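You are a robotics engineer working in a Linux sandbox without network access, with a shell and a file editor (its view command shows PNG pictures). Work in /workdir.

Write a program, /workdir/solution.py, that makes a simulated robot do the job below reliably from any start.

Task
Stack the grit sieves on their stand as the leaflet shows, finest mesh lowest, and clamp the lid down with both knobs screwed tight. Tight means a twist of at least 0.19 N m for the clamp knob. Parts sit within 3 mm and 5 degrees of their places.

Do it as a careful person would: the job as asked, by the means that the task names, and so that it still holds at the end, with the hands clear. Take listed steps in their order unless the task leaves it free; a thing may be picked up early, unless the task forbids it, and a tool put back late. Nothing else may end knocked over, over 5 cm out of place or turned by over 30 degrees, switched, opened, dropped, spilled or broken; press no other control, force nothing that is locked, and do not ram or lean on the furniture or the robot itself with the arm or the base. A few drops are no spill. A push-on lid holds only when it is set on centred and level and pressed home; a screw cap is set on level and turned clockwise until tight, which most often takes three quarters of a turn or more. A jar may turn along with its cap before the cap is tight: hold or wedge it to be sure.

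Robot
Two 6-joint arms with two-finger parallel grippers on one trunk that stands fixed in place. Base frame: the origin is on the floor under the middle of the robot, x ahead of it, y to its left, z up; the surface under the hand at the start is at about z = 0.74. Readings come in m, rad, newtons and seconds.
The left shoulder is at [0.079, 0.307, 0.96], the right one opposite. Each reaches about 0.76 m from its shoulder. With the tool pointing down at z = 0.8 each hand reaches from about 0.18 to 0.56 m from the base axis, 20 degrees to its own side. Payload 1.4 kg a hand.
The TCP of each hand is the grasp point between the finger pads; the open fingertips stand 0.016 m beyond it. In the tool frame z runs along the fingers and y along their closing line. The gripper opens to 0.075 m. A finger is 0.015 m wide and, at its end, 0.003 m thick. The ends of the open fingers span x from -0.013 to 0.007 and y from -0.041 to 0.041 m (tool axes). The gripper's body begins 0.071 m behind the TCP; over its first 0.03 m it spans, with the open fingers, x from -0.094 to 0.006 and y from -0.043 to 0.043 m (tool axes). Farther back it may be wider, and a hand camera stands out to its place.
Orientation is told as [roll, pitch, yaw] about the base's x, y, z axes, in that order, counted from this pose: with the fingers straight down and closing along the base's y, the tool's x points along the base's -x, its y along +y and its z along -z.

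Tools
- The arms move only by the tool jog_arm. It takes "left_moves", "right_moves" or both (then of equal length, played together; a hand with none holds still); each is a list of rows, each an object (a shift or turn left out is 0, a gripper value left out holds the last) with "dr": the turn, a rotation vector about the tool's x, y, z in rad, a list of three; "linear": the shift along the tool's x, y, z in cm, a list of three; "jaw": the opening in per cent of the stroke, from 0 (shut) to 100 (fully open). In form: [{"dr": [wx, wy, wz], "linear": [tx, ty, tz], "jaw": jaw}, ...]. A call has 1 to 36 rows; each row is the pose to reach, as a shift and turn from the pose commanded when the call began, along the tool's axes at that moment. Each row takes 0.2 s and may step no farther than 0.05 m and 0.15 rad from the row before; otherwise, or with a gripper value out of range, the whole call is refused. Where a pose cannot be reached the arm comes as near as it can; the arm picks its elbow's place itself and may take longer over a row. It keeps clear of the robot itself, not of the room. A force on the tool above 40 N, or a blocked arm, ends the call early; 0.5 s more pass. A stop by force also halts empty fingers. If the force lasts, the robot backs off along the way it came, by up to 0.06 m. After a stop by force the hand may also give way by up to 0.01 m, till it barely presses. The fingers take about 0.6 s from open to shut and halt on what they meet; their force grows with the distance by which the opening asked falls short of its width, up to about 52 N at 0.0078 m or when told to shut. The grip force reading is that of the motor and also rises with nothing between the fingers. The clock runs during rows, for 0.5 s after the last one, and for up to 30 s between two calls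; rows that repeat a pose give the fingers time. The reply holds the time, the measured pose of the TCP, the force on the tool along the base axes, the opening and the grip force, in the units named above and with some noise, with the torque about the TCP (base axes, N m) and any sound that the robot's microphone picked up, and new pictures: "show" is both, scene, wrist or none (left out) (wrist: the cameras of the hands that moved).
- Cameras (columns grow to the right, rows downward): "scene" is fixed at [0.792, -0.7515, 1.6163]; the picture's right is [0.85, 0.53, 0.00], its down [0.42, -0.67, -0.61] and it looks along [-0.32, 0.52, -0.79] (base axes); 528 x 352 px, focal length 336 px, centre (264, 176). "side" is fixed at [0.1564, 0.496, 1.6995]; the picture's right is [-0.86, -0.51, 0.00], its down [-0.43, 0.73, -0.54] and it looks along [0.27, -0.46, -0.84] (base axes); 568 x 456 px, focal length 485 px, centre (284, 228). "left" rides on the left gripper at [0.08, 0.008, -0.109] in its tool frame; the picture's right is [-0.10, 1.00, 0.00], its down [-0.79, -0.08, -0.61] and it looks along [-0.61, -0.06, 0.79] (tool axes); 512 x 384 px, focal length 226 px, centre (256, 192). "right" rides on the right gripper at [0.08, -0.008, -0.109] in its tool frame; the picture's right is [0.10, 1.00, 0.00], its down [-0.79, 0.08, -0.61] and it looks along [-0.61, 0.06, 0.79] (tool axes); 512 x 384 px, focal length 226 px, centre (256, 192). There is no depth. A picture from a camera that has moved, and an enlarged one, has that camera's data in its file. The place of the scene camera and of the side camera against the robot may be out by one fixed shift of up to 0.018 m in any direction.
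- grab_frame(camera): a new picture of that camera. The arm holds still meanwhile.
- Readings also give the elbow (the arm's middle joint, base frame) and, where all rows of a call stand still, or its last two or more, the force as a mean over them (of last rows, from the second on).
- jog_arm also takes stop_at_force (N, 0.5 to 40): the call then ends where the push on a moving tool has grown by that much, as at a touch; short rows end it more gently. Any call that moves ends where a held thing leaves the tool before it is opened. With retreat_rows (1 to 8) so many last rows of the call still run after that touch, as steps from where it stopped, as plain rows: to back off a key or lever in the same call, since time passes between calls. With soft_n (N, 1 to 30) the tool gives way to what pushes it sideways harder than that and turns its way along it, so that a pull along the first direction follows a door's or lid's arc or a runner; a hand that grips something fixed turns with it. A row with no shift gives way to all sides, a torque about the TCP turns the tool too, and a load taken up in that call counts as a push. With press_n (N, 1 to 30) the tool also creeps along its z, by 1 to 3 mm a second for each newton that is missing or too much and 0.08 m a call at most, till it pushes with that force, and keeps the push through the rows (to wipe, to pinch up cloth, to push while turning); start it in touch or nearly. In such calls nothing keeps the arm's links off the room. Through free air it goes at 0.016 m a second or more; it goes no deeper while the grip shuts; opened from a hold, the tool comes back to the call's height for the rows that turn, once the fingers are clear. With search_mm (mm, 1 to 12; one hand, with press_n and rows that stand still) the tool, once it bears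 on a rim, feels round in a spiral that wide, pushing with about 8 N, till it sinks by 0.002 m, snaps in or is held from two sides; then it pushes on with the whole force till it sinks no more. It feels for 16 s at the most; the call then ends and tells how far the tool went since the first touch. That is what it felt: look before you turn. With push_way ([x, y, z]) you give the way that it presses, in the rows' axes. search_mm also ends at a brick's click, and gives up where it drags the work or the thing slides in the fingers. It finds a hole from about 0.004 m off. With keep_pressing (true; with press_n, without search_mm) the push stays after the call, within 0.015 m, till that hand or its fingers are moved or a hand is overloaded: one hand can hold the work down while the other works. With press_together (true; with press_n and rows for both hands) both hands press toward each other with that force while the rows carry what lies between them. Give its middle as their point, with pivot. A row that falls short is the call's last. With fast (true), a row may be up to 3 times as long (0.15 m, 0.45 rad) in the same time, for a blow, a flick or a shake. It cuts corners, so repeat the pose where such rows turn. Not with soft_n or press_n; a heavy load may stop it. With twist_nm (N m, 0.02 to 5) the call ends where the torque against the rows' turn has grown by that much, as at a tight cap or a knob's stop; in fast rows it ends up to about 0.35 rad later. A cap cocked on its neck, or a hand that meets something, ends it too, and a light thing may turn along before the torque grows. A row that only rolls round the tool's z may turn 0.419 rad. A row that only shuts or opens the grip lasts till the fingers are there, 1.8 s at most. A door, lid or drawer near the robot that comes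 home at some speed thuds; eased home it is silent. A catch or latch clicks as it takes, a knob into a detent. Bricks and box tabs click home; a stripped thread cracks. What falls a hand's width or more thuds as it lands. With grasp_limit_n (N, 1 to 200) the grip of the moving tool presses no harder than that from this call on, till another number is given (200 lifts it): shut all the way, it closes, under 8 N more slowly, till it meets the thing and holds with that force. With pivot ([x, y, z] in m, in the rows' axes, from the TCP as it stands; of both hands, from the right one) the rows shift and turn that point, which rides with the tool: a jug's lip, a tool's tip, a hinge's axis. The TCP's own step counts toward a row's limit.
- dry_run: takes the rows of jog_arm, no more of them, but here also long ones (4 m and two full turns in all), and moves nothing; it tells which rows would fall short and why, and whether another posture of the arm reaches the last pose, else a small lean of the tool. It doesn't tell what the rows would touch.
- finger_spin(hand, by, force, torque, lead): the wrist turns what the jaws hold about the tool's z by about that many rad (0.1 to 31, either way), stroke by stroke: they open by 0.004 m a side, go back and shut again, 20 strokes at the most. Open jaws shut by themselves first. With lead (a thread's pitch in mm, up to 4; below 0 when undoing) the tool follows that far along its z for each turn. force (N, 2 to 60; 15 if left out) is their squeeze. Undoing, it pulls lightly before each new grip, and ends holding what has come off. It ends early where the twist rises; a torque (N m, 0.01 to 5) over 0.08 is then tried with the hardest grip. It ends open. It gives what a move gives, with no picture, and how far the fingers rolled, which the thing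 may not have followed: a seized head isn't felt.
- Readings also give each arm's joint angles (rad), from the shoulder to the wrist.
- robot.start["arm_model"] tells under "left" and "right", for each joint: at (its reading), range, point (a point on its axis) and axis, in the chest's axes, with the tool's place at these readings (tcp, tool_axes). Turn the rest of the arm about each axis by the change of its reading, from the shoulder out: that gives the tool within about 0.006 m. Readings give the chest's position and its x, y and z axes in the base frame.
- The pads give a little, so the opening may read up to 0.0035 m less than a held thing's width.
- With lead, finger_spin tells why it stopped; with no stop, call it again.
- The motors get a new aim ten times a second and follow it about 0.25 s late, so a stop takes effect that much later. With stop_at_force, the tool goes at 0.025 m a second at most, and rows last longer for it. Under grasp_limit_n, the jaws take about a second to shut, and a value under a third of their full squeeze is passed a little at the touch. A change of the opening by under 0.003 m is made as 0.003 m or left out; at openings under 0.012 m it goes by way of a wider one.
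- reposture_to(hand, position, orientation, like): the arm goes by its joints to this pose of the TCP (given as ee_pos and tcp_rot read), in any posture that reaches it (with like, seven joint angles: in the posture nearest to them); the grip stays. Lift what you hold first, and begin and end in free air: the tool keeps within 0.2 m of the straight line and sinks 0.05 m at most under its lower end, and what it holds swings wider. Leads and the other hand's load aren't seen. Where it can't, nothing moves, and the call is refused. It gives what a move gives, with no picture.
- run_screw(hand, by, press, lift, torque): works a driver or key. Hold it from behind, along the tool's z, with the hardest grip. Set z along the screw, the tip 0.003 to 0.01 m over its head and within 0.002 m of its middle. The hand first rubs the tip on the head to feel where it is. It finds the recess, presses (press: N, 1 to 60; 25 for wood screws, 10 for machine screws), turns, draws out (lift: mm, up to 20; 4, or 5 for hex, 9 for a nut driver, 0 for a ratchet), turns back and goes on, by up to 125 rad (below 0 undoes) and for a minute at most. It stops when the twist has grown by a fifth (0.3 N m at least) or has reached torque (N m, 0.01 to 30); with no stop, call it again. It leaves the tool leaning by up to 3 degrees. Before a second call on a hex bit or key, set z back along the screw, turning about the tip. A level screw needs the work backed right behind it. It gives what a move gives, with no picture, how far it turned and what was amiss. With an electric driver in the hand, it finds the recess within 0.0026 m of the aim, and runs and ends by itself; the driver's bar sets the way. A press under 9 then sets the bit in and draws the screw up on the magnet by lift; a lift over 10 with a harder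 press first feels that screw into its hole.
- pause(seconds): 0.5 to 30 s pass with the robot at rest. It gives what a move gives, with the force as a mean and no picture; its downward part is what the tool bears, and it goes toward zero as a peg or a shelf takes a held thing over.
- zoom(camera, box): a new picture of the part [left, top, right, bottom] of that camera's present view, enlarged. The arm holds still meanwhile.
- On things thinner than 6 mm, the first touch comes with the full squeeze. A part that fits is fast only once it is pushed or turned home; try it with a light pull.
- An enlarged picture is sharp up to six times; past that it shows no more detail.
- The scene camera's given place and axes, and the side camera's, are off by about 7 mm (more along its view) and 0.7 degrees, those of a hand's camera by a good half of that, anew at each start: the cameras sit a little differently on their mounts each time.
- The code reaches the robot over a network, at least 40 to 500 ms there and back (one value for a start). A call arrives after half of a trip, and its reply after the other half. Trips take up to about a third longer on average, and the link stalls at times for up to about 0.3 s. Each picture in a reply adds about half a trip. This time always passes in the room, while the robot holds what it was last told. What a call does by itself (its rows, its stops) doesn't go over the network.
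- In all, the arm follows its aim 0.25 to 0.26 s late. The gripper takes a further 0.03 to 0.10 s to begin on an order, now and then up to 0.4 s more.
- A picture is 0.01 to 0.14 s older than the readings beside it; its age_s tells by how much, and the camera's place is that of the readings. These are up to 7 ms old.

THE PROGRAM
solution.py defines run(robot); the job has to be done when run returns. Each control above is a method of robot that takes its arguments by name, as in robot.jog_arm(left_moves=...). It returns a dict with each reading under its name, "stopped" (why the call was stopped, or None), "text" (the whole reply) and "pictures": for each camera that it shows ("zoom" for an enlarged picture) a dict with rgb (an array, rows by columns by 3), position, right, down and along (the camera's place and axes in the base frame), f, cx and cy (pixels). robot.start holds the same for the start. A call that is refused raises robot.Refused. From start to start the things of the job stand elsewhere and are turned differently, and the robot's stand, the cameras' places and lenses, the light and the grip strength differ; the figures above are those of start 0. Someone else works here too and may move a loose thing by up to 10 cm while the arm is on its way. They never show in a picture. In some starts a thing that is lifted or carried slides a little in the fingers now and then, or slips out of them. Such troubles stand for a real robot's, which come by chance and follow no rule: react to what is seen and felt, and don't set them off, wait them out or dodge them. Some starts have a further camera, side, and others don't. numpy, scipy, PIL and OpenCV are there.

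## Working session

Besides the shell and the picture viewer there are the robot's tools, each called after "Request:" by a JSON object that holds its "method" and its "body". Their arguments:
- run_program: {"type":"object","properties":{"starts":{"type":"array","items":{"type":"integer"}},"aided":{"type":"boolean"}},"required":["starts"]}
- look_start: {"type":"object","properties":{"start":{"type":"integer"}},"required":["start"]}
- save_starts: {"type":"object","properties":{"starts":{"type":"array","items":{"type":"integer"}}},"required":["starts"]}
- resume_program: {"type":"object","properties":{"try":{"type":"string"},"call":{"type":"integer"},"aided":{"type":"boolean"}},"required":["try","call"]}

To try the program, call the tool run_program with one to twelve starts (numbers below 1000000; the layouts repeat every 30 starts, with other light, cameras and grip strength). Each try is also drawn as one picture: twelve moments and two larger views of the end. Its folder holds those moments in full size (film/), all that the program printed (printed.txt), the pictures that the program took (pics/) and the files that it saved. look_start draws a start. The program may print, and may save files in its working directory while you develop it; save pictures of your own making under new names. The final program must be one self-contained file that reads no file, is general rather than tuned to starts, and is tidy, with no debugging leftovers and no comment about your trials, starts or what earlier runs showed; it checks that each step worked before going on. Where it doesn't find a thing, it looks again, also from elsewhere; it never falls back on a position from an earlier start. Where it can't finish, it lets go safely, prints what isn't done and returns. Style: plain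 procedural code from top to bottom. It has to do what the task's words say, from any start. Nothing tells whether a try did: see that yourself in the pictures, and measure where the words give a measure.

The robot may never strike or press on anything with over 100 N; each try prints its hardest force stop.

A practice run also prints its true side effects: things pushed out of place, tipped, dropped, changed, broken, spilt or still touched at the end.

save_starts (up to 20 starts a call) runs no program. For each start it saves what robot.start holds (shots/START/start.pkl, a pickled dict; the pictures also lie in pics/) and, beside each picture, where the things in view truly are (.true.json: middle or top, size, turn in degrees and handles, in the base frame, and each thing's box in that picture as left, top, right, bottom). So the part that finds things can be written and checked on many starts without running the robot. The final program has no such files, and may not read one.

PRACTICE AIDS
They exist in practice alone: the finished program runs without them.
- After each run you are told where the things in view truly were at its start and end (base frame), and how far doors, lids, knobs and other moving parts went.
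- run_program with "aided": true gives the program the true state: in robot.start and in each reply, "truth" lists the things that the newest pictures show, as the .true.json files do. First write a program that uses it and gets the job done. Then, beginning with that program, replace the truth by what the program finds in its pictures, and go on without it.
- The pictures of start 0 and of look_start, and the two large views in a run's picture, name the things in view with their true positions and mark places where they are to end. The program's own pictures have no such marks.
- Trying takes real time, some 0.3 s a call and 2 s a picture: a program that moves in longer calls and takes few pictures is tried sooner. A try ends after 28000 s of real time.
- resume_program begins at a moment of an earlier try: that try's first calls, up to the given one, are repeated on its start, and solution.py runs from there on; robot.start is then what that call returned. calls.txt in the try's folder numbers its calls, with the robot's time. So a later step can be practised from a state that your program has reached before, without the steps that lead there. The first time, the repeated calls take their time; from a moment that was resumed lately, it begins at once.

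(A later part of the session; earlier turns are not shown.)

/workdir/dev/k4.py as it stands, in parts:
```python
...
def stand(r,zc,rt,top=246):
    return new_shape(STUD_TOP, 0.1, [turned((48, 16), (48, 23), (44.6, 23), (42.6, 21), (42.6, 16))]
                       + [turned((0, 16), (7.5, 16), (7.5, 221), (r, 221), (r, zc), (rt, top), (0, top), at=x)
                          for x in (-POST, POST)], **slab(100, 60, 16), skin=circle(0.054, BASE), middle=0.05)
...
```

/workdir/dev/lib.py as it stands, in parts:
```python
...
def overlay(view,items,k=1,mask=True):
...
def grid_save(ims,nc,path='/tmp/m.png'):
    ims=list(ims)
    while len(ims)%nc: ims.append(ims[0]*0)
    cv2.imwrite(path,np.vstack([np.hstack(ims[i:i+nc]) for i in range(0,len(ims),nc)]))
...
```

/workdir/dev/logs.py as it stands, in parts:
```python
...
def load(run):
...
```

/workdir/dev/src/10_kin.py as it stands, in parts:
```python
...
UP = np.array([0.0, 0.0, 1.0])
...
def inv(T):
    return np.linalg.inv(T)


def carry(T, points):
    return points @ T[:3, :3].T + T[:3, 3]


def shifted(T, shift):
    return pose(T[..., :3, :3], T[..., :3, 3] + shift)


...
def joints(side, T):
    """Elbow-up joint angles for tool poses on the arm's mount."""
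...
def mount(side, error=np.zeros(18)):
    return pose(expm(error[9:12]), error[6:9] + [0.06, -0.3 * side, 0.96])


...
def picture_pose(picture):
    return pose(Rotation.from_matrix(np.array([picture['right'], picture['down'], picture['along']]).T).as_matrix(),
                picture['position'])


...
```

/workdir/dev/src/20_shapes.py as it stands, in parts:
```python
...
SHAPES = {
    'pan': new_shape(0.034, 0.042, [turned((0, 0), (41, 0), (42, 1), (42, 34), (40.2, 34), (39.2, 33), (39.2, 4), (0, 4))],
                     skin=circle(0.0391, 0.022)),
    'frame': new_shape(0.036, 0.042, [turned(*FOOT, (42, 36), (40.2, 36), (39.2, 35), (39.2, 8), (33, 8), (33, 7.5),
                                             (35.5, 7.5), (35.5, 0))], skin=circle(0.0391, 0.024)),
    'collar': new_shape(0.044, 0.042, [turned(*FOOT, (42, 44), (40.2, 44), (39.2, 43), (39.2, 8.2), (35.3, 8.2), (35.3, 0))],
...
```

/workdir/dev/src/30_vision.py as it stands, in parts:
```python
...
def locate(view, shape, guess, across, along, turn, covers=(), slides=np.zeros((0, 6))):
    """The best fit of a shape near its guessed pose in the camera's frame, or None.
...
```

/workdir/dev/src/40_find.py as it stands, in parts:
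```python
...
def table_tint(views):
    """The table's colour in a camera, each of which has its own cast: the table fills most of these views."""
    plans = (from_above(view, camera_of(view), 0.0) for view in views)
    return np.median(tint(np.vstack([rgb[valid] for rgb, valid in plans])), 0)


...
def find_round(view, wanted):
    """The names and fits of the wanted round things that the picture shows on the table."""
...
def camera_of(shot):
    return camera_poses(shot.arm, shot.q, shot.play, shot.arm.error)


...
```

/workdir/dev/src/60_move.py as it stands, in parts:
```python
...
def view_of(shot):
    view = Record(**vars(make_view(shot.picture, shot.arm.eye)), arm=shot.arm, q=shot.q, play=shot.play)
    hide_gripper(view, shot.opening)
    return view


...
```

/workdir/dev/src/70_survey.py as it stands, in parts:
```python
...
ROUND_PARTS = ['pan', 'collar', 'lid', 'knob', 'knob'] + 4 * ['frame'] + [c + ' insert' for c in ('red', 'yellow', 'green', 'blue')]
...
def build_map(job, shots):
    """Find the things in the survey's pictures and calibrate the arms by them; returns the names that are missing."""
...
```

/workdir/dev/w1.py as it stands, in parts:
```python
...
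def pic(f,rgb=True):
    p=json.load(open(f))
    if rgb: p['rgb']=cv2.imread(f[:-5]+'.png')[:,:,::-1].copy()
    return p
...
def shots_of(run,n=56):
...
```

Request:
{"method": "run_program", "body": {"starts": [333461,120025,450011,18733,77104,205519,298642,512876,640950,733187,815308,962765], "aided": false}}

```text
start 333461: the program ran to its end; ended at 1732 s after 892 calls; force stops 0; side effects: none; picture: runs/043_start333461/film.png
truly, at the start (base frame, m): sieve stand middle [0.488, 0.104, 0.863], turned -87.0 degrees; catch pan middle [0.301, -0.007, 0.757], turned 103.0 degrees; sieve frame middle [0.447, 0.289, 0.758], turned -115.0 degrees; red mesh insert middle [0.613, -0.091, 0.752], turned 58.0 degrees; sieve frame middle [0.58, 0.414, 0.758], turned 73.0 degrees; yellow mesh insert middle [0.621, 0.077, 0.752], turned -106.0 degrees; sieve frame middle [0.363, 0.421, 0.758], turned -86.0 degrees; green mesh insert middle [0.314, 0.17, 0.752], turned -172.0 degrees; sieve frame middle [0.322, 0.282, 0.758], turned 174.0 degrees; blue mesh insert middle [0.348, -0.394, 0.752], turned 155.0 degrees; filling collar middle [0.348, 0.544, 0.762], turned -136.0 degrees; sieve lid middle [0.594, -0.322, 0.755], turned 86.0 degrees; clamp bar middle [0.386, 0.1, 0.746], turned -90.0 degrees; clamp knob middle [0.524, -0.209, 0.747], turned -71.0 degrees; clamp knob middle [0.356, -0.141, 0.747], turned 124.0 degrees
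truly, at the end (base frame, m): sieve stand middle [0.487, 0.104, 0.863], turned -87.0 degrees; catch pan middle [0.488, 0.104, 0.773], turned 111.0 degrees; sieve frame middle [0.489, 0.103, 0.8], turned -161.0 degrees; red mesh insert middle [0.489, 0.103, 0.802], turned 55.0 degrees; sieve frame middle [0.488, 0.104, 0.856], turned -1.0 degrees; yellow mesh insert middle [0.488, 0.105, 0.83], turned -146.0 degrees; sieve frame middle [0.487, 0.105, 0.884], turned -180.0 degrees; green mesh insert middle [0.487, 0.104, 0.858], turned -157.0 degrees; sieve frame middle [0.488, 0.104, 0.828], turned 81.0 degrees; filling collar middle [0.487, 0.105, 0.916], turned 131.0 degrees; sieve lid middle [0.488, 0.103, 0.945], turned 132.0 degrees; clamp bar middle [0.488, 0.103, 0.967], turned -87.0 degrees; clamp knob middle [0.483, 0.181, 0.98], turned -16.0 degrees; clamp knob middle [0.492, 0.026, 0.98], turned 102.0 degrees
A knob bears a twist of 0.40 N m.
A knob bears a twist of 0.38 N m.
The sieves are stacked and clamped.

start 120025: the program ran to its end; ended at 1465 s after 895 calls; force stops 0; side effects: none; picture: runs/043_start120025/film.png
truly, at the start (base frame, m): sieve stand middle [0.414, 0.203, 0.863], turned -92.0 degrees; catch pan middle [0.2, 0.356, 0.757], turned -53.0 degrees; sieve frame middle [0.433, 0.37, 0.758], turned -80.0 degrees; red mesh insert middle [0.228, 0.003, 0.752], turned 115.0 degrees; sieve frame middle [0.404, 0.519, 0.758], turned -78.0 degrees; yellow mesh insert middle [0.259, -0.12, 0.752], turned -94.0 degrees; sieve frame middle [0.448, 0.707, 0.758], turned -141.0 degrees; green mesh insert middle [0.384, 0.032, 0.752], turned -146.0 degrees; sieve frame middle [0.273, 0.512, 0.758], turned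 119.0 degrees; blue mesh insert middle [0.415, -0.103, 0.752], turned -84.0 degrees; filling collar middle [0.245, 0.673, 0.762], turned -139.0 degrees; sieve lid middle [0.306, -0.24, 0.755], turned -136.0 degrees; clamp bar middle [0.306, 0.235, 0.746], turned -87.0 degrees; clamp knob middle [0.586, -0.036, 0.747], turned -137.0 degrees; clamp knob middle [0.336, -0.054, 0.747], turned -44.0 degrees
truly, at the end (base frame, m): sieve stand middle [0.414, 0.203, 0.863], turned -92.0 degrees; catch pan middle [0.415, 0.204, 0.773], turned 149.0 degrees; sieve frame middle [0.414, 0.204, 0.8], turned 147.0 degrees; red mesh insert middle [0.414, 0.204, 0.802], turned 175.0 degrees; sieve frame middle [0.414, 0.204, 0.828], turned 179.0 degrees; sieve frame middle [0.414, 0.204, 0.884], turned 104.0 degrees; green mesh insert middle [0.415, 0.203, 0.858], turned -127.0 degrees; sieve frame middle [0.414, 0.204, 0.856], turned 2.0 degrees; blue mesh insert middle [0.413, 0.203, 0.886], turned -51.0 degrees; filling collar middle [0.413, 0.205, 0.916], turned 108.0 degrees; sieve lid middle [0.414, 0.203, 0.945], turned -90.0 degrees; clamp bar middle [0.414, 0.203, 0.967], turned 87.0 degrees; clamp knob middle [0.411, 0.125, 0.98], turned -153.0 degrees; clamp knob middle [0.418, 0.281, 0.98], turned -9.0 degrees
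A knob bears a twist of 0.33 N m.
A knob bears a twist of 0.34 N m.
The sieves are stacked and clamped.

start 450011: the program ran to its end; ended at 1688 s after 834 calls; force stops 0; side effects: none; picture: runs/043_start450011/film.png
truly, at the start (base frame, m): sieve stand middle [0.488, 0.104, 0.863], turned -87.0 degrees; catch pan middle [0.301, -0.007, 0.757], turned 103.0 degrees; sieve frame middle [0.447, 0.289, 0.758], turned -115.0 degrees; red mesh insert middle [0.613, -0.091, 0.752], turned 58.0 degrees; sieve frame middle [0.58, 0.414, 0.758], turned 73.0 degrees; yellow mesh insert middle [0.621, 0.077, 0.752], turned -106.0 degrees; sieve frame middle [0.363, 0.421, 0.758], turned -86.0 degrees; green mesh insert middle [0.314, 0.17, 0.752], turned -172.0 degrees; sieve frame middle [0.322, 0.282, 0.758], turned 174.0 degrees; blue mesh insert middle [0.348, -0.394, 0.752], turned 155.0 degrees; filling collar middle [0.348, 0.544, 0.762], turned -136.0 degrees; sieve lid middle [0.594, -0.322, 0.755], turned 86.0 degrees; clamp bar middle [0.386, 0.1, 0.746], turned -90.0 degrees; clamp knob middle [0.524, -0.209, 0.747], turned -71.0 degrees; clamp knob middle [0.356, -0.141, 0.747], turned 124.0 degrees
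truly, at the end (base frame, m): sieve stand middle [0.488, 0.104, 0.863], turned -87.0 degrees; catch pan middle [0.488, 0.104, 0.773], turned 118.0 degrees; sieve frame middle [0.488, 0.103, 0.8], turned -155.0 degrees; red mesh insert middle [0.487, 0.103, 0.802], turned 51.0 degrees; sieve frame middle [0.487, 0.104, 0.856], turned 3.0 degrees; yellow mesh insert middle [0.488, 0.104, 0.83], turned -143.0 degrees; sieve frame middle [0.488, 0.104, 0.884], turned -179.0 degrees; green mesh insert middle [0.487, 0.103, 0.858], turned -149.0 degrees; sieve frame middle [0.488, 0.104, 0.828], turned 80.0 degrees; blue mesh insert middle [0.487, 0.104, 0.886], turned -134.0 degrees; filling collar middle [0.487, 0.105, 0.916], turned 145.0 degrees; sieve lid middle [0.488, 0.104, 0.945], turned 130.0 degrees; clamp bar middle [0.488, 0.103, 0.967], turned -87.0 degrees; clamp knob middle [0.483, 0.181, 0.98], turned -14.0 degrees; clamp knob middle [0.492, 0.026, 0.98], turned 101.0 degrees
A knob bears a twist of 0.34 N m.
A knob bears a twist of 0.40 N m.
The sieves are stacked and clamped.

start 18733: the program ran to its end; ended at 1420 s after 801 calls; force stops 0; side effects: none; picture: runs/043_start18733/film.png
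truly, at the start (base frame, m): sieve stand middle [0.496, 0.1, 0.863], turned -90.0 degrees; catch pan middle [0.31, 0.263, 0.757], turned 8.0 degrees; sieve frame middle [0.45, 0.265, 0.758], turned -95.0 degrees; red mesh insert middle [0.312, -0.149, 0.752], turned -10.0 degrees; sieve frame middle [0.626, 0.101, 0.758], turned 89.0 degrees; yellow mesh insert middle [0.528, -0.297, 0.752], turned 42.0 degrees; sieve frame middle [0.597, 0.326, 0.758], turned 166.0 degrees; green mesh insert middle [0.426, -0.152, 0.752], turned -121.0 degrees; sieve frame middle [0.362, 0.386, 0.758], turned 153.0 degrees; blue mesh insert middle [0.33, -0.299, 0.752], turned -126.0 degrees; filling collar middle [0.682, 0.493, 0.762], turned 171.0 degrees; sieve lid middle [0.673, -0.298, 0.755], turned 161.0 degrees; clamp bar middle [0.335, 0.023, 0.746], turned 62.0 degrees; clamp knob middle [0.557, -0.122, 0.747], turned 139.0 degrees; clamp knob middle [0.43, -0.41, 0.747], turned 102.0 degrees
truly, at the end (base frame, m): sieve stand middle [0.496, 0.1, 0.863], turned -90.0 degrees; catch pan middle [0.497, 0.099, 0.773], turned -25.0 degrees; sieve frame middle [0.496, 0.1, 0.828], turned -142.0 degrees; red mesh insert middle [0.497, 0.1, 0.802], turned 61.0 degrees; sieve frame middle [0.496, 0.1, 0.8], turned 37.0 degrees; yellow mesh insert middle [0.496, 0.1, 0.83], turned 58.0 degrees; sieve frame middle [0.496, 0.101, 0.856], turned 104.0 degrees; green mesh insert middle [0.497, 0.1, 0.858], turned -76.0 degrees; sieve frame middle [0.497, 0.1, 0.884], turned 61.0 degrees; blue mesh insert middle [0.497, 0.099, 0.886], turned -66.0 degrees; filling collar middle [0.497, 0.1, 0.916], turned 131.0 degrees; sieve lid middle [0.496, 0.1, 0.945], turned -169.0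 degrees; clamp bar middle [0.496, 0.099, 0.967], turned 90.0 degrees; clamp knob middle [0.496, 0.022, 0.98], turned 132.0 degrees; clamp knob middle [0.496, 0.178, 0.98], turned 172.0 degrees
The bar slipped out of the fingers.
A knob bears a twist of 0.41 N m.
A knob bears a twist of 0.39 N m.
The sieves are stacked and clamped.

start 77104: the program ran to its end; ended at 1620 s after 713 calls; force stops 0; side effects: none; picture: runs/043_start77104/film.png
truly, at the start (base frame, m): sieve stand middle [0.471, -0.285, 0.863], turned -180.0 degrees; catch pan middle [0.424, -0.126, 0.757], turned -86.0 degrees; sieve frame middle [0.543, -0.122, 0.758], turned 31.0 degrees; red mesh insert middle [0.421, -0.418, 0.752], turned 8.0 degrees; sieve frame middle [0.585, 0.025, 0.758], turned 4.0 degrees; yellow mesh insert middle [0.351, -0.517, 0.752], turned -89.0 degrees; sieve frame middle [0.619, 0.184, 0.758], turned 24.0 degrees; green mesh insert middle [0.413, -0.746, 0.752], turned 179.0 degrees; sieve frame middle [0.372, 0.056, 0.758], turned 8.0 degrees; blue mesh insert middle [0.533, -0.494, 0.752], turned 62.0 degrees; filling collar middle [0.385, 0.186, 0.762], turned -140.0 degrees; sieve lid middle [0.515, -0.774, 0.755], turned -7.0 degrees; clamp bar middle [0.297, -0.236, 0.746], turned -71.0 degrees; clamp knob middle [0.561, -0.678, 0.747], turned 10.0 degrees; clamp knob middle [0.44, -0.638, 0.747], turned -137.0 degrees; small blue echeveria middle [0.386, 0.571, 0.77], turned -90.0 degrees
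truly, at the end (base frame, m): sieve stand middle [0.471, -0.285, 0.863], turned -180.0 degrees; catch pan middle [0.472, -0.285, 0.773], turned -82.0 degrees; sieve frame middle [0.471, -0.285, 0.8], turned 32.0 degrees; red mesh insert middle [0.471, -0.286, 0.802], turned 98.0 degrees; sieve frame middle [0.471, -0.285, 0.828], turned 6.0 degrees; yellow mesh insert middle [0.472, -0.285, 0.83], turned 39.0 degrees; sieve frame middle [0.471, -0.284, 0.884], turned -33.0 degrees; green mesh insert middle [0.47, -0.284, 0.858], turned 149.0 degrees; sieve frame middle [0.471, -0.285, 0.856], turned -33.0 degrees; blue mesh insert middle [0.472, -0.285, 0.886], turned 19.0 degrees; filling collar middle [0.471, -0.284, 0.916], turned 140.0 degrees; sieve lid middle [0.471, -0.284, 0.945], turned -22.0 degrees; clamp bar middle [0.472, -0.284, 0.967], turned 0.0 degrees; clamp knob middle [0.393, -0.285, 0.98], turned 29.0 degrees; clamp knob middle [0.549, -0.284, 0.98], turned -128.0 degrees; small blue echeveria middle [0.386, 0.571, 0.77], turned -90.0 degrees
The frame slipped out of the fingers.
The collar slipped out of the fingers.
A knob bears a twist of 0.37 N m.
A knob bears a twist of 0.39 N m.
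The sieves are stacked and clamped.

start 205519: the program ran to its end; ended at 1319 s after 885 calls; force stops 0; side effects: none; picture: runs/043_start205519/film.png
truly, at the start (base frame, m): sieve stand middle [0.459, -0.263, 0.863], turned -8.0 degrees; catch pan middle [0.317, 0.059, 0.757], turned 1.0 degrees; sieve frame middle [0.518, -0.109, 0.758], turned -98.0 degrees; red mesh insert middle [0.455, -0.452, 0.752], turned 33.0 degrees; sieve frame middle [0.461, 0.17, 0.758], turned 128.0 degrees; yellow mesh insert middle [0.212, -0.543, 0.752], turned -80.0 degrees; sieve frame middle [0.45, 0.304, 0.758], turned 88.0 degrees; green mesh insert middle [0.219, -0.36, 0.752], turned 13.0 degrees; sieve frame middle [0.204, 0.087, 0.758], turned 161.0 degrees; blue mesh insert middle [0.327, -0.453, 0.752], turned -81.0 degrees; filling collar middle [0.305, 0.296, 0.762], turned 117.0 degrees; sieve lid middle [0.419, -0.671, 0.755], turned -153.0 degrees; clamp bar middle [0.266, -0.206, 0.746], turned -65.0 degrees; clamp knob middle [0.272, -0.672, 0.747], turned -25.0 degrees; clamp knob middle [0.322, -0.616, 0.747], turned 121.0 degrees; leaflet middle [0.711, -0.279, 0.873], turned -94.0 degrees
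truly, at the end (base frame, m): sieve stand middle [0.459, -0.263, 0.863], turned -8.0 degrees; catch pan middle [0.46, -0.264, 0.773], turned -42.0 degrees; sieve frame middle [0.46, -0.263, 0.8], turned -118.0 degrees; red mesh insert middle [0.459, -0.263, 0.802], turned 124.0 degrees; sieve frame middle [0.46, -0.263, 0.828], turned 98.0 degrees; yellow mesh insert middle [0.46, -0.263, 0.83], turned 25.0 degrees; sieve frame middle [0.46, -0.264, 0.884], turned 62.0 degrees; green mesh insert middle [0.459, -0.264, 0.858], turned 155.0 degrees; sieve frame middle [0.459, -0.263, 0.856], turned 89.0 degrees; blue mesh insert middle [0.46, -0.265, 0.886], turned 10.0 degrees; filling collar middle [0.46, -0.263, 0.916], turned 79.0 degrees; sieve lid middle [0.459, -0.263, 0.945], turned -100.0 degrees; clamp bar middle [0.459, -0.263, 0.967], turned 172.0 degrees; clamp knob middle [0.382, -0.253, 0.98], turned 26.0 degrees; clamp knob middle [0.536, -0.274, 0.98], turned 153.0 degrees; small blue echeveria middle [0.286, 0.671, 0.77], turned -90.0 degrees
The frame slipped out of the fingers.
A knob bears a twist of 0.36 N m.
A knob bears a twist of 0.37 N m.
The sieves are stacked and clamped.

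start 298642: the program ran to its end; ended at 1514 s after 885 calls; force stops 0; side effects: none; picture: runs/043_start298642/film.png
truly, at the start (base frame, m): sieve stand middle [0.545, -0.207, 0.863], turned 6.0 degrees; catch pan middle [0.3, -0.145, 0.757], turned 6.0 degrees; sieve frame middle [0.608, -0.051, 0.758], turned 73.0 degrees; red mesh insert middle [0.612, -0.356, 0.752], turned -43.0 degrees; sieve frame middle [0.564, 0.078, 0.758], turned -79.0 degrees; yellow mesh insert middle [0.402, -0.398, 0.752], turned 107.0 degrees; sieve frame middle [0.52, 0.258, 0.758], turned -51.0 degrees; green mesh insert middle [0.387, -0.52, 0.752], turned 91.0 degrees; sieve frame middle [0.389, 0.096, 0.758], turned 171.0 degrees; blue mesh insert middle [0.604, -0.49, 0.752], turned -99.0 degrees; filling collar middle [0.354, 0.267, 0.762], turned -19.0 degrees; sieve lid middle [0.431, -0.632, 0.755], turned 147.0 degrees; clamp bar middle [0.393, -0.094, 0.746], turned -88.0 degrees; clamp knob middle [0.657, -0.568, 0.747], turned -163.0 degrees; clamp knob middle [0.307, -0.366, 0.747], turned 162.0 degrees; small blue echeveria middle [0.386, 0.671, 0.77], turned -90.0 degrees
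truly, at the end (base frame, m): sieve stand middle [0.545, -0.207, 0.863], turned 6.0 degrees; catch pan middle [0.546, -0.207, 0.773], turned 1.0 degrees; sieve frame middle [0.546, -0.207, 0.8], turned 81.0 degrees; red mesh insert middle [0.546, -0.207, 0.802], turned 55.0 degrees; sieve frame middle [0.546, -0.207, 0.828], turned -67.0 degrees; yellow mesh insert middle [0.546, -0.208, 0.83], turned -155.0 degrees; sieve frame middle [0.545, -0.208, 0.884], turned -121.0 degrees; green mesh insert middle [0.545, -0.208, 0.858], turned -149.0 degrees; sieve frame middle [0.545, -0.207, 0.856], turned 123.0 degrees; blue mesh insert middle [0.545, -0.209, 0.886], turned 7.0 degrees; filling collar middle [0.545, -0.208, 0.916], turned -48.0 degrees; sieve lid middle [0.545, -0.208, 0.945], turned -138.0 degrees; clamp bar middle [0.545, -0.207, 0.967], turned -174.0 degrees; clamp knob middle [0.468, -0.215, 0.98], turned -142.0 degrees; clamp knob middle [0.623, -0.199, 0.98], turned -137.0 degrees; small blue echeveria middle [0.386, 0.671, 0.77], turned -90.0 degrees
The lid slipped out of the fingers.
A knob bears a twist of 0.34 N m.
A knob bears a twist of 0.42 N m.
The sieves are stacked and clamped.

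start 512876: the program ran to its end; ended at 1378 s after 676 calls; force stops 0; side effects: none; picture: runs/043_start512876/film.png
truly, at the start (base frame, m): sieve stand middle [0.452, -0.272, 0.863], turned -177.0 degrees; catch pan middle [0.299, -0.076, 0.757], turned -89.0 degrees; sieve frame middle [0.438, -0.09, 0.758], turned -57.0 degrees; red mesh insert middle [0.285, -0.487, 0.752], turned 139.0 degrees; sieve frame middle [0.455, 0.089, 0.758], turned -149.0 degrees; yellow mesh insert middle [0.277, -0.633, 0.752], turned 28.0 degrees; sieve frame middle [0.521, 0.228, 0.758], turned -153.0 degrees; green mesh insert middle [0.544, -0.531, 0.752], turned 179.0 degrees; sieve frame middle [0.31, 0.055, 0.758], turned 87.0 degrees; blue mesh insert middle [0.364, -0.779, 0.752], turned 62.0 degrees; filling collar middle [0.369, 0.275, 0.762], turned 120.0 degrees; sieve lid middle [0.422, -0.63, 0.755], turned -8.0 degrees; clamp bar middle [0.273, -0.232, 0.746], turned -82.0 degrees; clamp knob middle [0.487, -0.438, 0.747], turned -159.0 degrees; clamp knob middle [0.397, -0.452, 0.747], turned 29.0 degrees
truly, at the end (base frame, m): sieve stand middle [0.452, -0.272, 0.863], turned -177.0 degrees; catch pan middle [0.452, -0.272, 0.773], turned -98.0 degrees; sieve frame middle [0.452, -0.271, 0.8], turned -58.0 degrees; red mesh insert middle [0.452, -0.271, 0.802], turned 117.0 degrees; sieve frame middle [0.451, -0.272, 0.856], turned -178.0 degrees; yellow mesh insert middle [0.451, -0.273, 0.83], turned -167.0 degrees; sieve frame middle [0.451, -0.272, 0.884], turned 119.0 degrees; green mesh insert middle [0.45, -0.273, 0.858], turned 132.0 degrees; sieve frame middle [0.452, -0.272, 0.828], turned 53.0 degrees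; blue mesh insert middle [0.451, -0.271, 0.886], turned -160.0 degrees; filling collar middle [0.45, -0.272, 0.916], turned 78.0 degrees; sieve lid middle [0.451, -0.272, 0.945], turned 42.0 degrees; clamp bar middle [0.451, -0.271, 0.967], turned 3.0 degrees; clamp knob middle [0.529, -0.268, 0.98], turned -156.0 degrees; clamp knob middle [0.374, -0.277, 0.98], turned 37.0 degrees; small blue echeveria middle [0.336, 0.621, 0.77], turned -90.0 degrees
The collar slipped out of the fingers.
A knob bears a twist of 0.34 N m.
A knob bears a twist of 0.36 N m.
The sieves are stacked and clamped.

start 640950: the program ran to its end; ended at 1329 s after 695 calls; force stops 0; side effects: none; picture: runs/043_start640950/film.png
truly, at the start (base frame, m): sieve stand middle [0.46, -0.093, 0.863], turned -88.0 degrees; catch pan middle [0.406, 0.072, 0.757], turned -90.0 degrees; sieve frame middle [0.612, -0.028, 0.758], turned -87.0 degrees; red mesh insert middle [0.544, -0.282, 0.752], turned 84.0 degrees; sieve frame middle [0.613, 0.168, 0.758], turned 44.0 degrees; yellow mesh insert middle [0.353, -0.45, 0.752], turned 171.0 degrees; sieve frame middle [0.602, 0.314, 0.758], turned -63.0 degrees; green mesh insert middle [0.418, -0.265, 0.752], turned -100.0 degrees; sieve frame middle [0.396, 0.216, 0.758], turned 94.0 degrees; blue mesh insert middle [0.485, -0.412, 0.752], turned -91.0 degrees; filling collar middle [0.435, 0.42, 0.762], turned -5.0 degrees; sieve lid middle [0.6, -0.593, 0.755], turned 14.0 degrees; clamp bar middle [0.312, -0.134, 0.746], turned 83.0 degrees; clamp knob middle [0.301, -0.288, 0.747], turned 163.0 degrees; clamp knob middle [0.461, -0.519, 0.747], turned 54.0 degrees; small blue echeveria middle [0.386,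 0.771, 0.77], turned -90.0 degrees
truly, at the end (base frame, m): sieve stand middle [0.46, -0.093, 0.863], turned -88.0 degrees; catch pan middle [0.46, -0.094, 0.773], turned -124.0 degrees; sieve frame middle [0.46, -0.093, 0.8], turned -112.0 degrees; red mesh insert middle [0.459, -0.094, 0.802], turned 88.0 degrees; sieve frame middle [0.46, -0.093, 0.828], turned 4.0 degrees; yellow mesh insert middle [0.46, -0.093, 0.83], turned -159.0 degrees; sieve frame middle [0.459, -0.093, 0.884], turned -63.0 degrees; green mesh insert middle [0.46, -0.094, 0.858], turned -91.0 degrees; sieve frame middle [0.459, -0.093, 0.856], turned 54.0 degrees; blue mesh insert middle [0.459, -0.093, 0.886], turned -51.0 degrees; filling collar middle [0.46, -0.093, 0.916], turned -70.0 degrees; sieve lid middle [0.46, -0.094, 0.945], turned 74.0 degrees; clamp bar middle [0.46, -0.093, 0.967], turned 92.0 degrees; clamp knob middle [0.462, -0.171, 0.98], turned 112.0 degrees; clamp knob middle [0.457, -0.015, 0.98], turned 105.0 degrees
The frame slipped out of the fingers.
A knob bears a twist of 0.34 N m.
A knob bears a twist of 0.37 N m.
The sieves are stacked and clamped.

start 733187: the program ran to its end; ended at 1587 s after 767 calls; force stops 0; side effects: none; picture: runs/043_start733187/film.png
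truly, at the start (base frame, m): sieve stand middle [0.487, 0.142, 0.863], turned -102.0 degrees; catch pan middle [0.259, 0.265, 0.757], turned -90.0 degrees; sieve frame middle [0.396, 0.327, 0.758], turned 166.0 degrees; red mesh insert middle [0.307, -0.288, 0.752], turned 154.0 degrees; sieve frame middle [0.526, 0.463, 0.758], turned -89.0 degrees; yellow mesh insert middle [0.262, -0.093, 0.752], turned -88.0 degrees; sieve frame middle [0.581, 0.617, 0.758], turned 95.0 degrees; green mesh insert middle [0.523, -0.11, 0.752], turned 1.0 degrees; sieve frame middle [0.275, 0.401, 0.758], turned 3.0 degrees; blue mesh insert middle [0.407, -0.079, 0.752], turned 85.0 degrees; filling collar middle [0.3, 0.586, 0.762], turned -74.0 degrees; sieve lid middle [0.606, -0.261, 0.755], turned -76.0 degrees; clamp bar middle [0.293, 0.107, 0.746], turned -79.0 degrees; clamp knob middle [0.454, -0.282, 0.747], turned 123.0 degrees; clamp knob middle [0.327, -0.166, 0.747], turned 175.0 degrees; leaflet middle [0.714, 0.148, 0.873], turned -82.0 degrees
truly, at the end (base frame, m): sieve stand middle [0.487, 0.142, 0.863], turned -102.0 degrees; catch pan middle [0.487, 0.142, 0.773], turned -126.0 degrees; sieve frame middle [0.488, 0.142, 0.8], turned 110.0 degrees; red mesh insert middle [0.487, 0.143, 0.802], turned -169.0 degrees; sieve frame middle [0.487, 0.142, 0.828], turned 175.0 degrees; yellow mesh insert middle [0.486, 0.143, 0.83], turned -44.0 degrees; sieve frame middle [0.486, 0.142, 0.884], turned 29.0 degrees; green mesh insert middle [0.486, 0.142, 0.858], turned 36.0 degrees; sieve frame middle [0.486, 0.142, 0.856], turned -115.0 degrees; blue mesh insert middle [0.486, 0.143, 0.886], turned 109.0 degrees; filling collar middle [0.485, 0.142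, 0.916], turned -175.0 degrees; sieve lid middle [0.486, 0.143, 0.945], turned -31.0 degrees; clamp bar middle [0.486, 0.143, 0.967], turned -102.0 degrees; clamp knob middle [0.47, 0.066, 0.98], turned 144.0 degrees; clamp knob middle [0.503, 0.218, 0.98], turned -158.0 degrees
A knob bears a twist of 0.30 N m.
A knob bears a twist of 0.37 N m.
The sieves are stacked and clamped.

start 815308: the program ran to its end; ended at 1677 s after 742 calls; force stops 0; side effects: none; picture: runs/043_start815308/film.png
truly, at the start (base frame, m): sieve stand middle [0.516, -0.098, 0.863], turned -89.0 degrees; catch pan middle [0.42, 0.075, 0.757], turned -97.0 degrees; sieve frame middle [0.577, 0.068, 0.758], turned 4.0 degrees; red mesh insert middle [0.451, -0.286, 0.752], turned -68.0 degrees; sieve frame middle [0.618, 0.199, 0.758], turned -67.0 degrees; yellow mesh insert middle [0.342, -0.425, 0.752], turned -150.0 degrees; sieve frame middle [0.457, 0.378, 0.758], turned -161.0 degrees; green mesh insert middle [0.464, -0.565, 0.752], turned 108.0 degrees; sieve frame middle [0.301, 0.125, 0.758], turned -100.0 degrees; blue mesh insert middle [0.627, -0.356, 0.752], turned 29.0 degrees; filling collar middle [0.472, 0.241, 0.762], turned -1.0 degrees; sieve lid middle [0.638, -0.583, 0.755], turned 82.0 degrees; clamp bar middle [0.327, -0.104, 0.746], turned 58.0 degrees; clamp knob middle [0.324, -0.243, 0.747], turned 41.0 degrees; clamp knob middle [0.314, -0.323, 0.747], turned 3.0 degrees; small blue echeveria middle [0.386, 0.771, 0.77], turned -90.0 degrees
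truly, at the end (base frame, m): sieve stand middle [0.516, -0.098, 0.863], turned -89.0 degrees; catch pan middle [0.517, -0.098, 0.773], turned -113.0 degrees; sieve frame middle [0.516, -0.098, 0.8], turned 17.0 degrees; red mesh insert middle [0.515, -0.099, 0.802], turned -53.0 degrees; sieve frame middle [0.516, -0.098, 0.856], turned -115.0 degrees; yellow mesh insert middle [0.517, -0.099, 0.83], turned -109.0 degrees; sieve frame middle [0.515, -0.099, 0.884], turned 137.0 degrees; green mesh insert middle [0.515, -0.099, 0.858], turned 154.0 degrees; sieve frame middle [0.516, -0.098, 0.828], turned -124.0 degrees; blue mesh insert middle [0.514, -0.099, 0.886], turned 53.0 degrees; filling collar middle [0.515, -0.099, 0.916], turned -27.0 degrees; sieve lid middle [0.516, -0.099, 0.945], turned 134.0 degrees; clamp bar middle [0.517, -0.099, 0.967], turned -89.0 degrees; clamp knob middle [0.517, -0.176, 0.98], turned 5.0 degrees; clamp knob middle [0.514, -0.02, 0.98], turned 53.0 degrees; small blue echeveria middle [0.386, 0.771, 0.77], turned -90.0 degrees
A knob bears a twist of 0.31 N m.
A knob bears a twist of 0.37 N m.
The sieves are stacked and clamped.

start 962765: the program ran to its end; ended at 1418 s after 708 calls; force stops 0; side effects: none; picture: runs/043_start962765/film.png
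truly, at the start (base frame, m): sieve stand middle [0.406, 0.14, 0.863], turned 4.0 degrees; catch pan middle [0.264, 0.269, 0.757], turned 95.0 degrees; sieve frame middle [0.404, 0.435, 0.758], turned 30.0 degrees; red mesh insert middle [0.53, -0.08, 0.752], turned -6.0 degrees; sieve frame middle [0.571, 0.408, 0.758], turned -9.0 degrees; yellow mesh insert middle [0.288, -0.171, 0.752], turned 73.0 degrees; sieve frame middle [0.485, 0.568, 0.758], turned 91.0 degrees; green mesh insert middle [0.568, 0.064, 0.752], turned 5.0 degrees; sieve frame middle [0.271, 0.431, 0.758], turned 176.0 degrees; blue mesh insert middle [0.403, -0.112, 0.752], turned 7.0 degrees; filling collar middle [0.366, 0.572, 0.762], turned 50.0 degrees; sieve lid middle [0.445, -0.287, 0.755], turned -33.0 degrees; clamp bar middle [0.238, 0.109, 0.746], turned 88.0 degrees; clamp knob middle [0.56, -0.417, 0.747], turned -168.0 degrees; clamp knob middle [0.531, -0.188, 0.747], turned 154.0 degrees
truly, at the end (base frame, m): sieve stand middle [0.406, 0.14, 0.863], turned 4.0 degrees; catch pan middle [0.406, 0.139, 0.773], turned 77.0 degrees; sieve frame middle [0.406, 0.139, 0.8], turned -20.0 degrees; red mesh insert middle [0.406, 0.139, 0.802], turned 62.0 degrees; sieve frame middle [0.406, 0.139, 0.828], turned -44.0 degrees; yellow mesh insert middle [0.406, 0.14, 0.83], turned 102.0 degrees; sieve frame middle [0.406, 0.141, 0.884], turned 77.0 degrees; green mesh insert middle [0.406, 0.14, 0.858], turned -78.0 degrees; sieve frame middle [0.406, 0.14, 0.856], turned 135.0 degrees; blue mesh insert middle [0.405, 0.141, 0.886], turned -14.0 degrees; filling collar middle [0.406, 0.142, 0.916], turned -17.0 degrees; sieve lid middle [0.406, 0.143, 0.945], turned 20.0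 degrees; clamp bar middle [0.406, 0.141, 0.967], turned -176.0 degrees; clamp knob middle [0.328, 0.135, 0.98], turned -115.0 degrees; clamp knob middle [0.484, 0.145, 0.98], turned 113.0 degrees
A knob bears a twist of 0.32 N m.
A knob bears a twist of 0.34 N m.
The sieves are stacked and clamped.
```

```bash
cd /workdir/dev; cat > /tmp/pick.py <<'EOF'
import sys,glob,cv2,os,json,numpy as np
def near(run,xy,zmin):
    fs=sorted(glob.glob(f'/workdir/runs/{run}/pics/*zoom.json'),key=lambda f:int(os.path.basename(f).split('_')[0]))
    out=[]
    for i,f in enumerate(fs):
        p=json.load(open(f));d=np.array([*xy,zmin])-p['position']
        u=p['cx']+p['f']*(d@p['right'])/(d@p['along']);v=p['cy']+p['f']*(d@p['down'])/(d@p['along'])
        if np.linalg.norm(d)<.2 and 0<u<512 and 0<v<384: out.append(i)
    print(run,len(fs),out)
near('043_start333461',(.488,.104),.9);near('043_start120025',(.414,.203),.84);near('043_start962765',(.406,.14),.95)
EOF
python /tmp/pick.py
```

```text
043_start333461 341 [152, 168, 169, 170, 181, 182, 193, 194, 202, 203, 209, 210, 212, 219, 220, 221, 222, 223, 224, 225, 232, 233, 234, 235, 236, 237, 243, 244, 245, 246, 247, 248, 249, 250, 251, 252, 257, 258, 259, 260, 261, 262, 268, 269, 270, 271, 272, 273, 274, 275, 276, 277, 278, 279, 280, 281, 282, 283, 284, 285, 286, 287, 288, 289, 295, 296, 297, 298, 299, 301, 302]
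043_start120025 387 [143, 144, 145, 152, 153, 160, 161, 162, 163, 164, 165, 166, 167, 170, 171, 172, 173, 174, 175, 184, 185, 186, 187, 188, 189, 190, 191, 192, 193, 194, 200, 201, 202, 203, 204, 205, 206, 207, 208, 209, 210, 220, 221, 222, 223, 224, 225, 226, 227, 228, 229, 236, 237, 238, 239, 240, 241, 242, 243, 244, 252, 253, 254, 255, 256, 257, 258, 268, 269, 270, 271, 272, 273, 274, 275, 276, 289, 290, 370]
043_start962765 184 [7, 89, 97, 103, 104, 105, 106, 107, 108, 109, 110, 115, 116, 117, 118, 124, 125, 126, 127, 128, 133, 134, 135, 136, 137, 138, 139, 140, 141, 147, 148, 149, 150, 151]
```

```bash
cd /workdir/dev && cat > /tmp/pk.py <<'EOF'
import sys,glob,cv2,os,numpy as np
ims=[]
for run,ids in (('043_start333461',[210,212,219,225,232]),('043_start120025',[200,204,208,210,220]),('043_start962765',[133,135,136,137,138,139,140,141,142,147])):
    fs=sorted(glob.glob(f'/workdir/runs/{run}/pics/*zoom.png'),key=lambda f:int(os.path.basename(f).split('_')[0]))
    for i in ids:
        im=cv2.resize(cv2.imread(fs[i]),(280,210),interpolation=cv2.INTER_AREA);cv2.putText(im,f'{run[9:]} {i}',(3,14),0,.45,(0,255,255),1);ims.append(im)
cv2.imwrite('/tmp/m.png',np.vstack([np.hstack(ims[i:i+5]) for i in range(0,len(ims),5)]))
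EOF
python /tmp/pk.py; awk '{if($4=="zoom")n++; if(n>=125&&n<=153) printf "%s:%s(%d) ", $1, substr($4,1,1), n-1}' ../runs/043_start962765/calls.txt
```

```text
312:z(124) 313:j(124) 314:j(124) 315:z(125) 316:j(125) 317:z(126) 318:z(127) 319:j(127) 320:j(127) 321:j(127) 322:j(127) 323:z(128) 324:j(128) 325:j(128) 326:z(129) 327:z(130) 328:j(130) 329:z(131) 330:j(131) 331:j(131) 332:j(131) 333:j(131) 334:z(132) 335:j(132) 336:z(133) 337:j(133) 338:j(133) 339:z(134) 340:j(134) 341:j(134) 342:j(134) 343:z(135) 344:j(135) 345:z(136) 346:z(137) 347:j(137) 348:z(138) 349:j(138) 350:z(139) 351:j(139) 352:z(140) 353:j(140) 354:j(140) 355:z(141) 356:j(141) 357:j(141) 358:z(142) 359:z(143) 360:j(143) 361:z(144) 362:j(144) 363:j(144) 364:j(144) 365:j(144) 366:z(145) 367:j(145) 368:j(145) 369:j(145) 370:z(146) 371:j(146) 372:z(147) 373:j(147) 374:j(147) 375:z(148) 376:j(148) 377:z(149) 378:j(149) 379:z(150) 380:j(150) 381:j(150) 382:z(151) 383:j(151) 384:j(151) 385:j(151) 386:z(152) 
```

View /tmp/m.png

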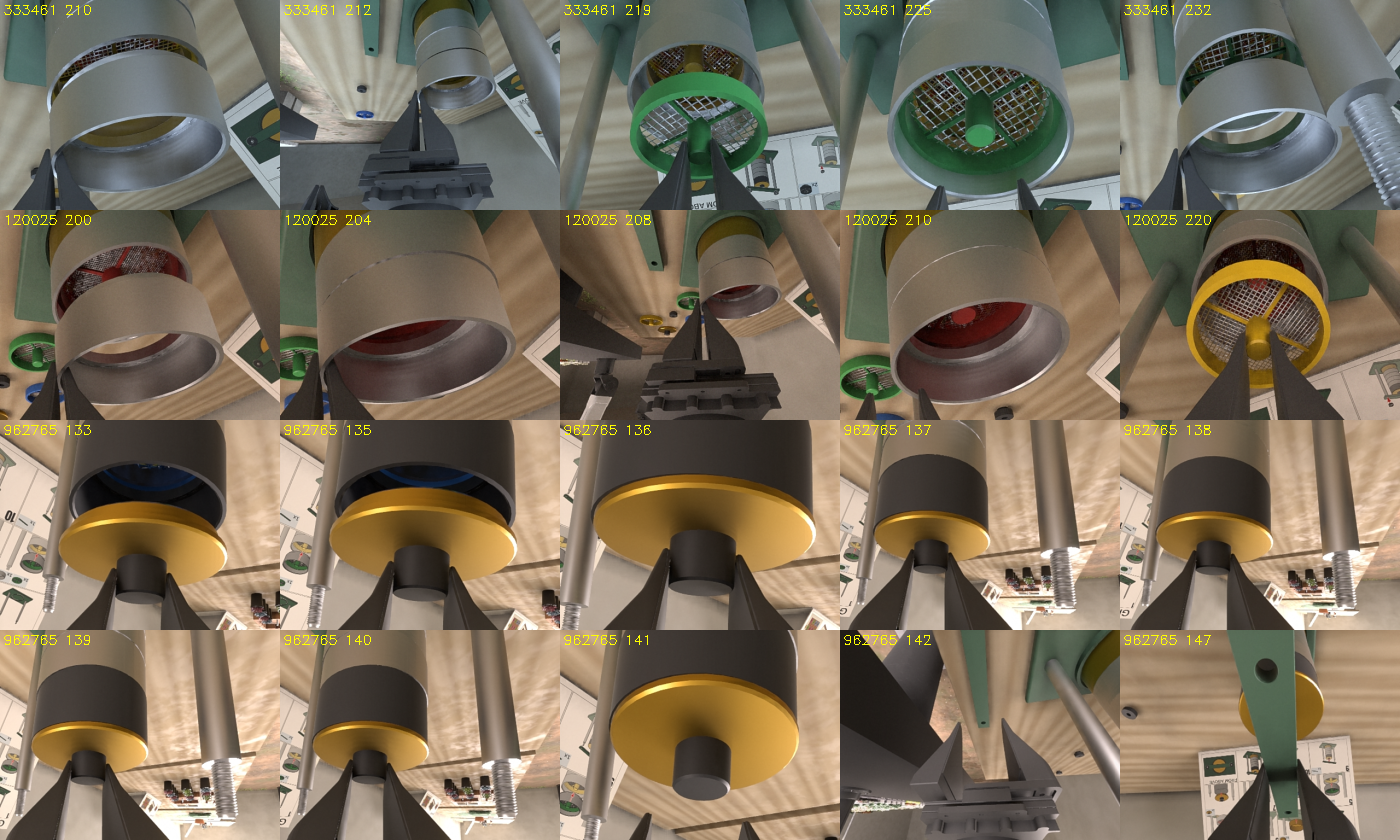

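```bash
cd /workdir/dev && cat > w10.py <<'EOF'
from w1 import *
run='043_start962765'
job,sh=shots_of(run,28)
for a in job.arms: a.wood=table_tint([view_of(s) for s in sh if s.arm is a])
for s in sh: s.found=find_round(view_of(s),sorted(set(ROUND_PARTS)))
build_map(job,sh);pickle.dump(job,open('/tmp/job962.pkl','wb'))
EOF
cat > w11.py <<'EOF'
from w1 import *
run='043_start962765'
job=pickle.load(open('/tmp/job962.pkl','rb'));stand=[t for t in job.things if t.name=='stand'][0];print(stand.T[:3,3])
fs=sorted(glob.glob(f'/workdir/runs/{run}/pics/*zoom.json'),key=lambda f:int(os.path.basename(f).split('_')[0]))
ims=[]
for i in (137,138,139,140,141):
    p=pic(fs[i]);arm=job.arms[1]
    s=Record(picture=p,arm=arm,q=joints(arm.side, inv(mount(arm.side)) @ picture_pose(p) @ inv(arm.lens.T)),play=0.,opening=.026 if i<141 else .05)
    v=view_of(s);C=camera_of(v);L=shifted(stand.T,UP*.19)
    cov=[(SHAPES['collar'],inv(C)@shifted(stand.T,UP*z)) for z in (.154,.11,.066,.022)]
    lid=locate(v,SHAPES['lid'],inv(C)@L,.004,.004,.02,cov)
    st=locate(v,SHAPES['stand'],inv(C)@stand.T,.004,.004,.01,cov+[(SHAPES['lid'],lid.T)])
    st2=locate(v,SHAPES['stand'],inv(C)@stand.T,.002,.001,.003,cov+[(SHAPES['lid'],lid.T)])
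    W=C@lid.T
    print(i,'cam',C[:3,3],'q0',s.q[0],'lid',W[:3,3],round(lid.score,2),'lid-axis',[(np.round(1000*(W[:3,3]-carry(C@f.T,UP*.19)),1),round(float(f.score),2)) for f in (st,st2) if f])
    if i<141: ims.append(overlay(v,[(SHAPES['lid'],lid.T,(0,255,0),cov),(SHAPES['stand'],st2.T,(0,0,255),cov)],1,False))
for r,k in (('043_start333461',252),('043_start120025',229)):
    fs=sorted(glob.glob(f'/workdir/runs/{r}/pics/*zoom.png'),key=lambda f:int(os.path.basename(f).split('_')[0]));ims.append(cv2.imread(fs[k]))
grid_save(ims,3)
EOF
export OMP_NUM_THREADS=1; python w10.py; python w11.py
```

```text
[0.4021 0.1439 0.7399]
137 cam [0.3313 0.036  0.9968] q0 0.9210605719555194 lid [0.402  0.1448 0.9329] 0.7 lid-axis [(array([-0.8,  2.3,  0.1]), 0.43), (array([-0.8,  2.1,  0.2]), 0.42)]
138 cam [0.3321 0.0313 0.9976] q0 0.9137938252612376 lid [0.4028 0.1401 0.9335] 0.66 lid-axis [(array([-1.6, -1.6,  0.8]), 0.43), (array([-1.6, -1.6,  0.8]), 0.43)]
139 cam [0.3339 0.034  0.9977] q0 0.9141585319119373 lid [0.405  0.1425 0.9334] 0.68 lid-axis [(array([0.2, 1.6, 0.1]), 0.39), (array([0.2, 1.4, 0.3]), 0.38)]
140 cam [0.3337 0.0331 0.9969] q0 0.9128890332730777 lid [0.4047 0.142  0.9332] 0.68 lid-axis [(array([0.2, 0.7, 0.2]), 0.42), (array([0.2, 0.7, 0.2]), 0.43)]
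141 cam [0.3337 0.0335 1.0239] q0 0.9124621656753913 lid [0.4038 0.1424 0.9326] 0.78 lid-axis [(array([-2.1, -1.1,  1.1]), 0.62), (array([-2. , -1. ,  1.1]), 0.62)]
```

View /tmp/m.png

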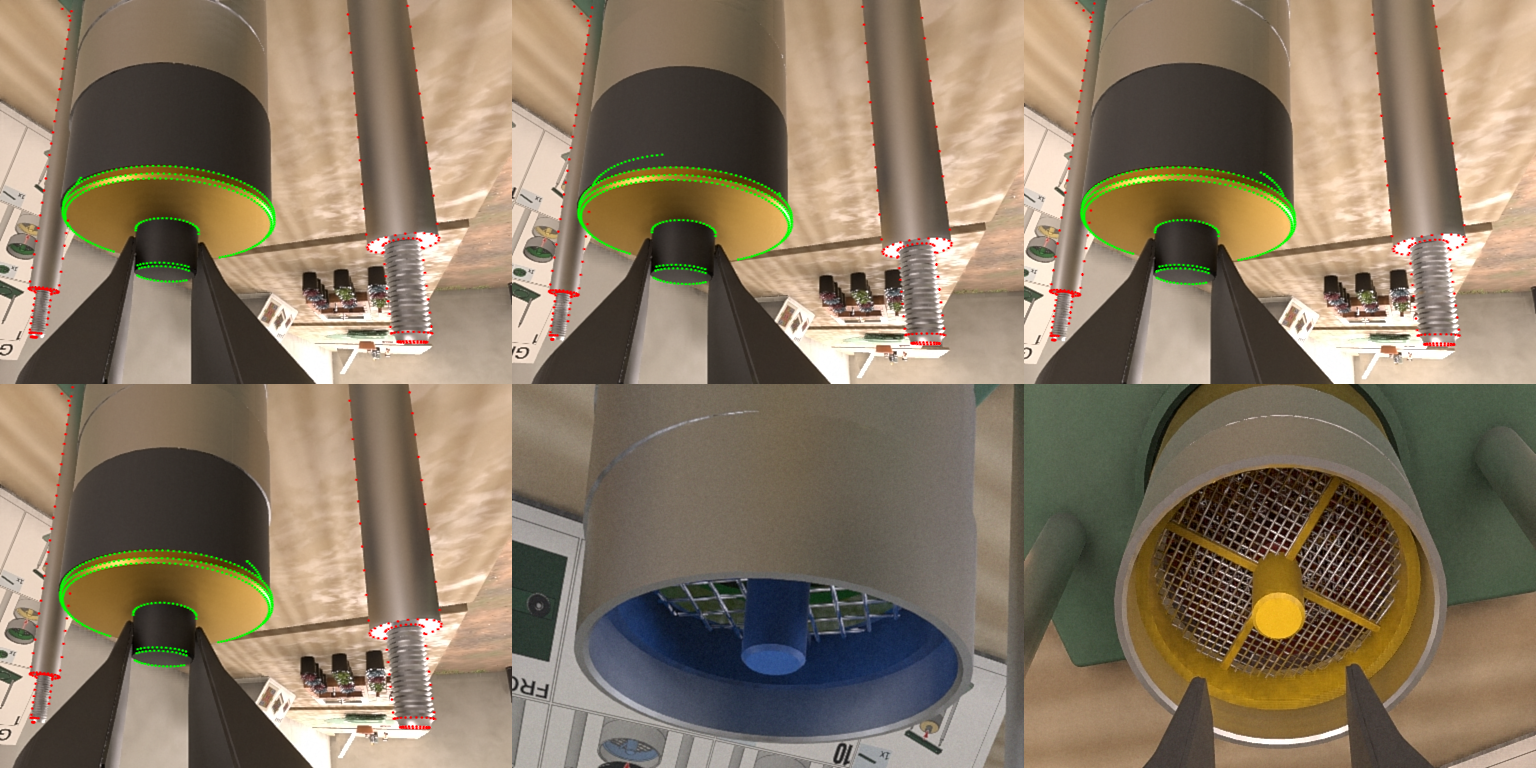

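```bash
cd /workdir/dev && cat > w12.py <<'EOF'
from w1 import *
run='043_start962765'
job=pickle.load(open('/tmp/job962.pkl','rb'));stand=[t for t in job.things if t.name=='stand'][0];print(stand.T[:3,3])
fs=sorted(glob.glob(f'/workdir/runs/{run}/pics/*zoom.json'),key=lambda f:int(os.path.basename(f).split('_')[0]))
ims=[]
for i in range(147,184):
    p=pic(fs[i])
    ims.append(cv2.putText(cv2.resize(p['rgb'][:,:,::-1],(200,150),interpolation=cv2.INTER_AREA),str(i),(3,14),0,.45,(0,255,255),1))
grid_save(ims,8)
EOF
python w12.py
```

```text
[0.4021 0.1439 0.7399]
```

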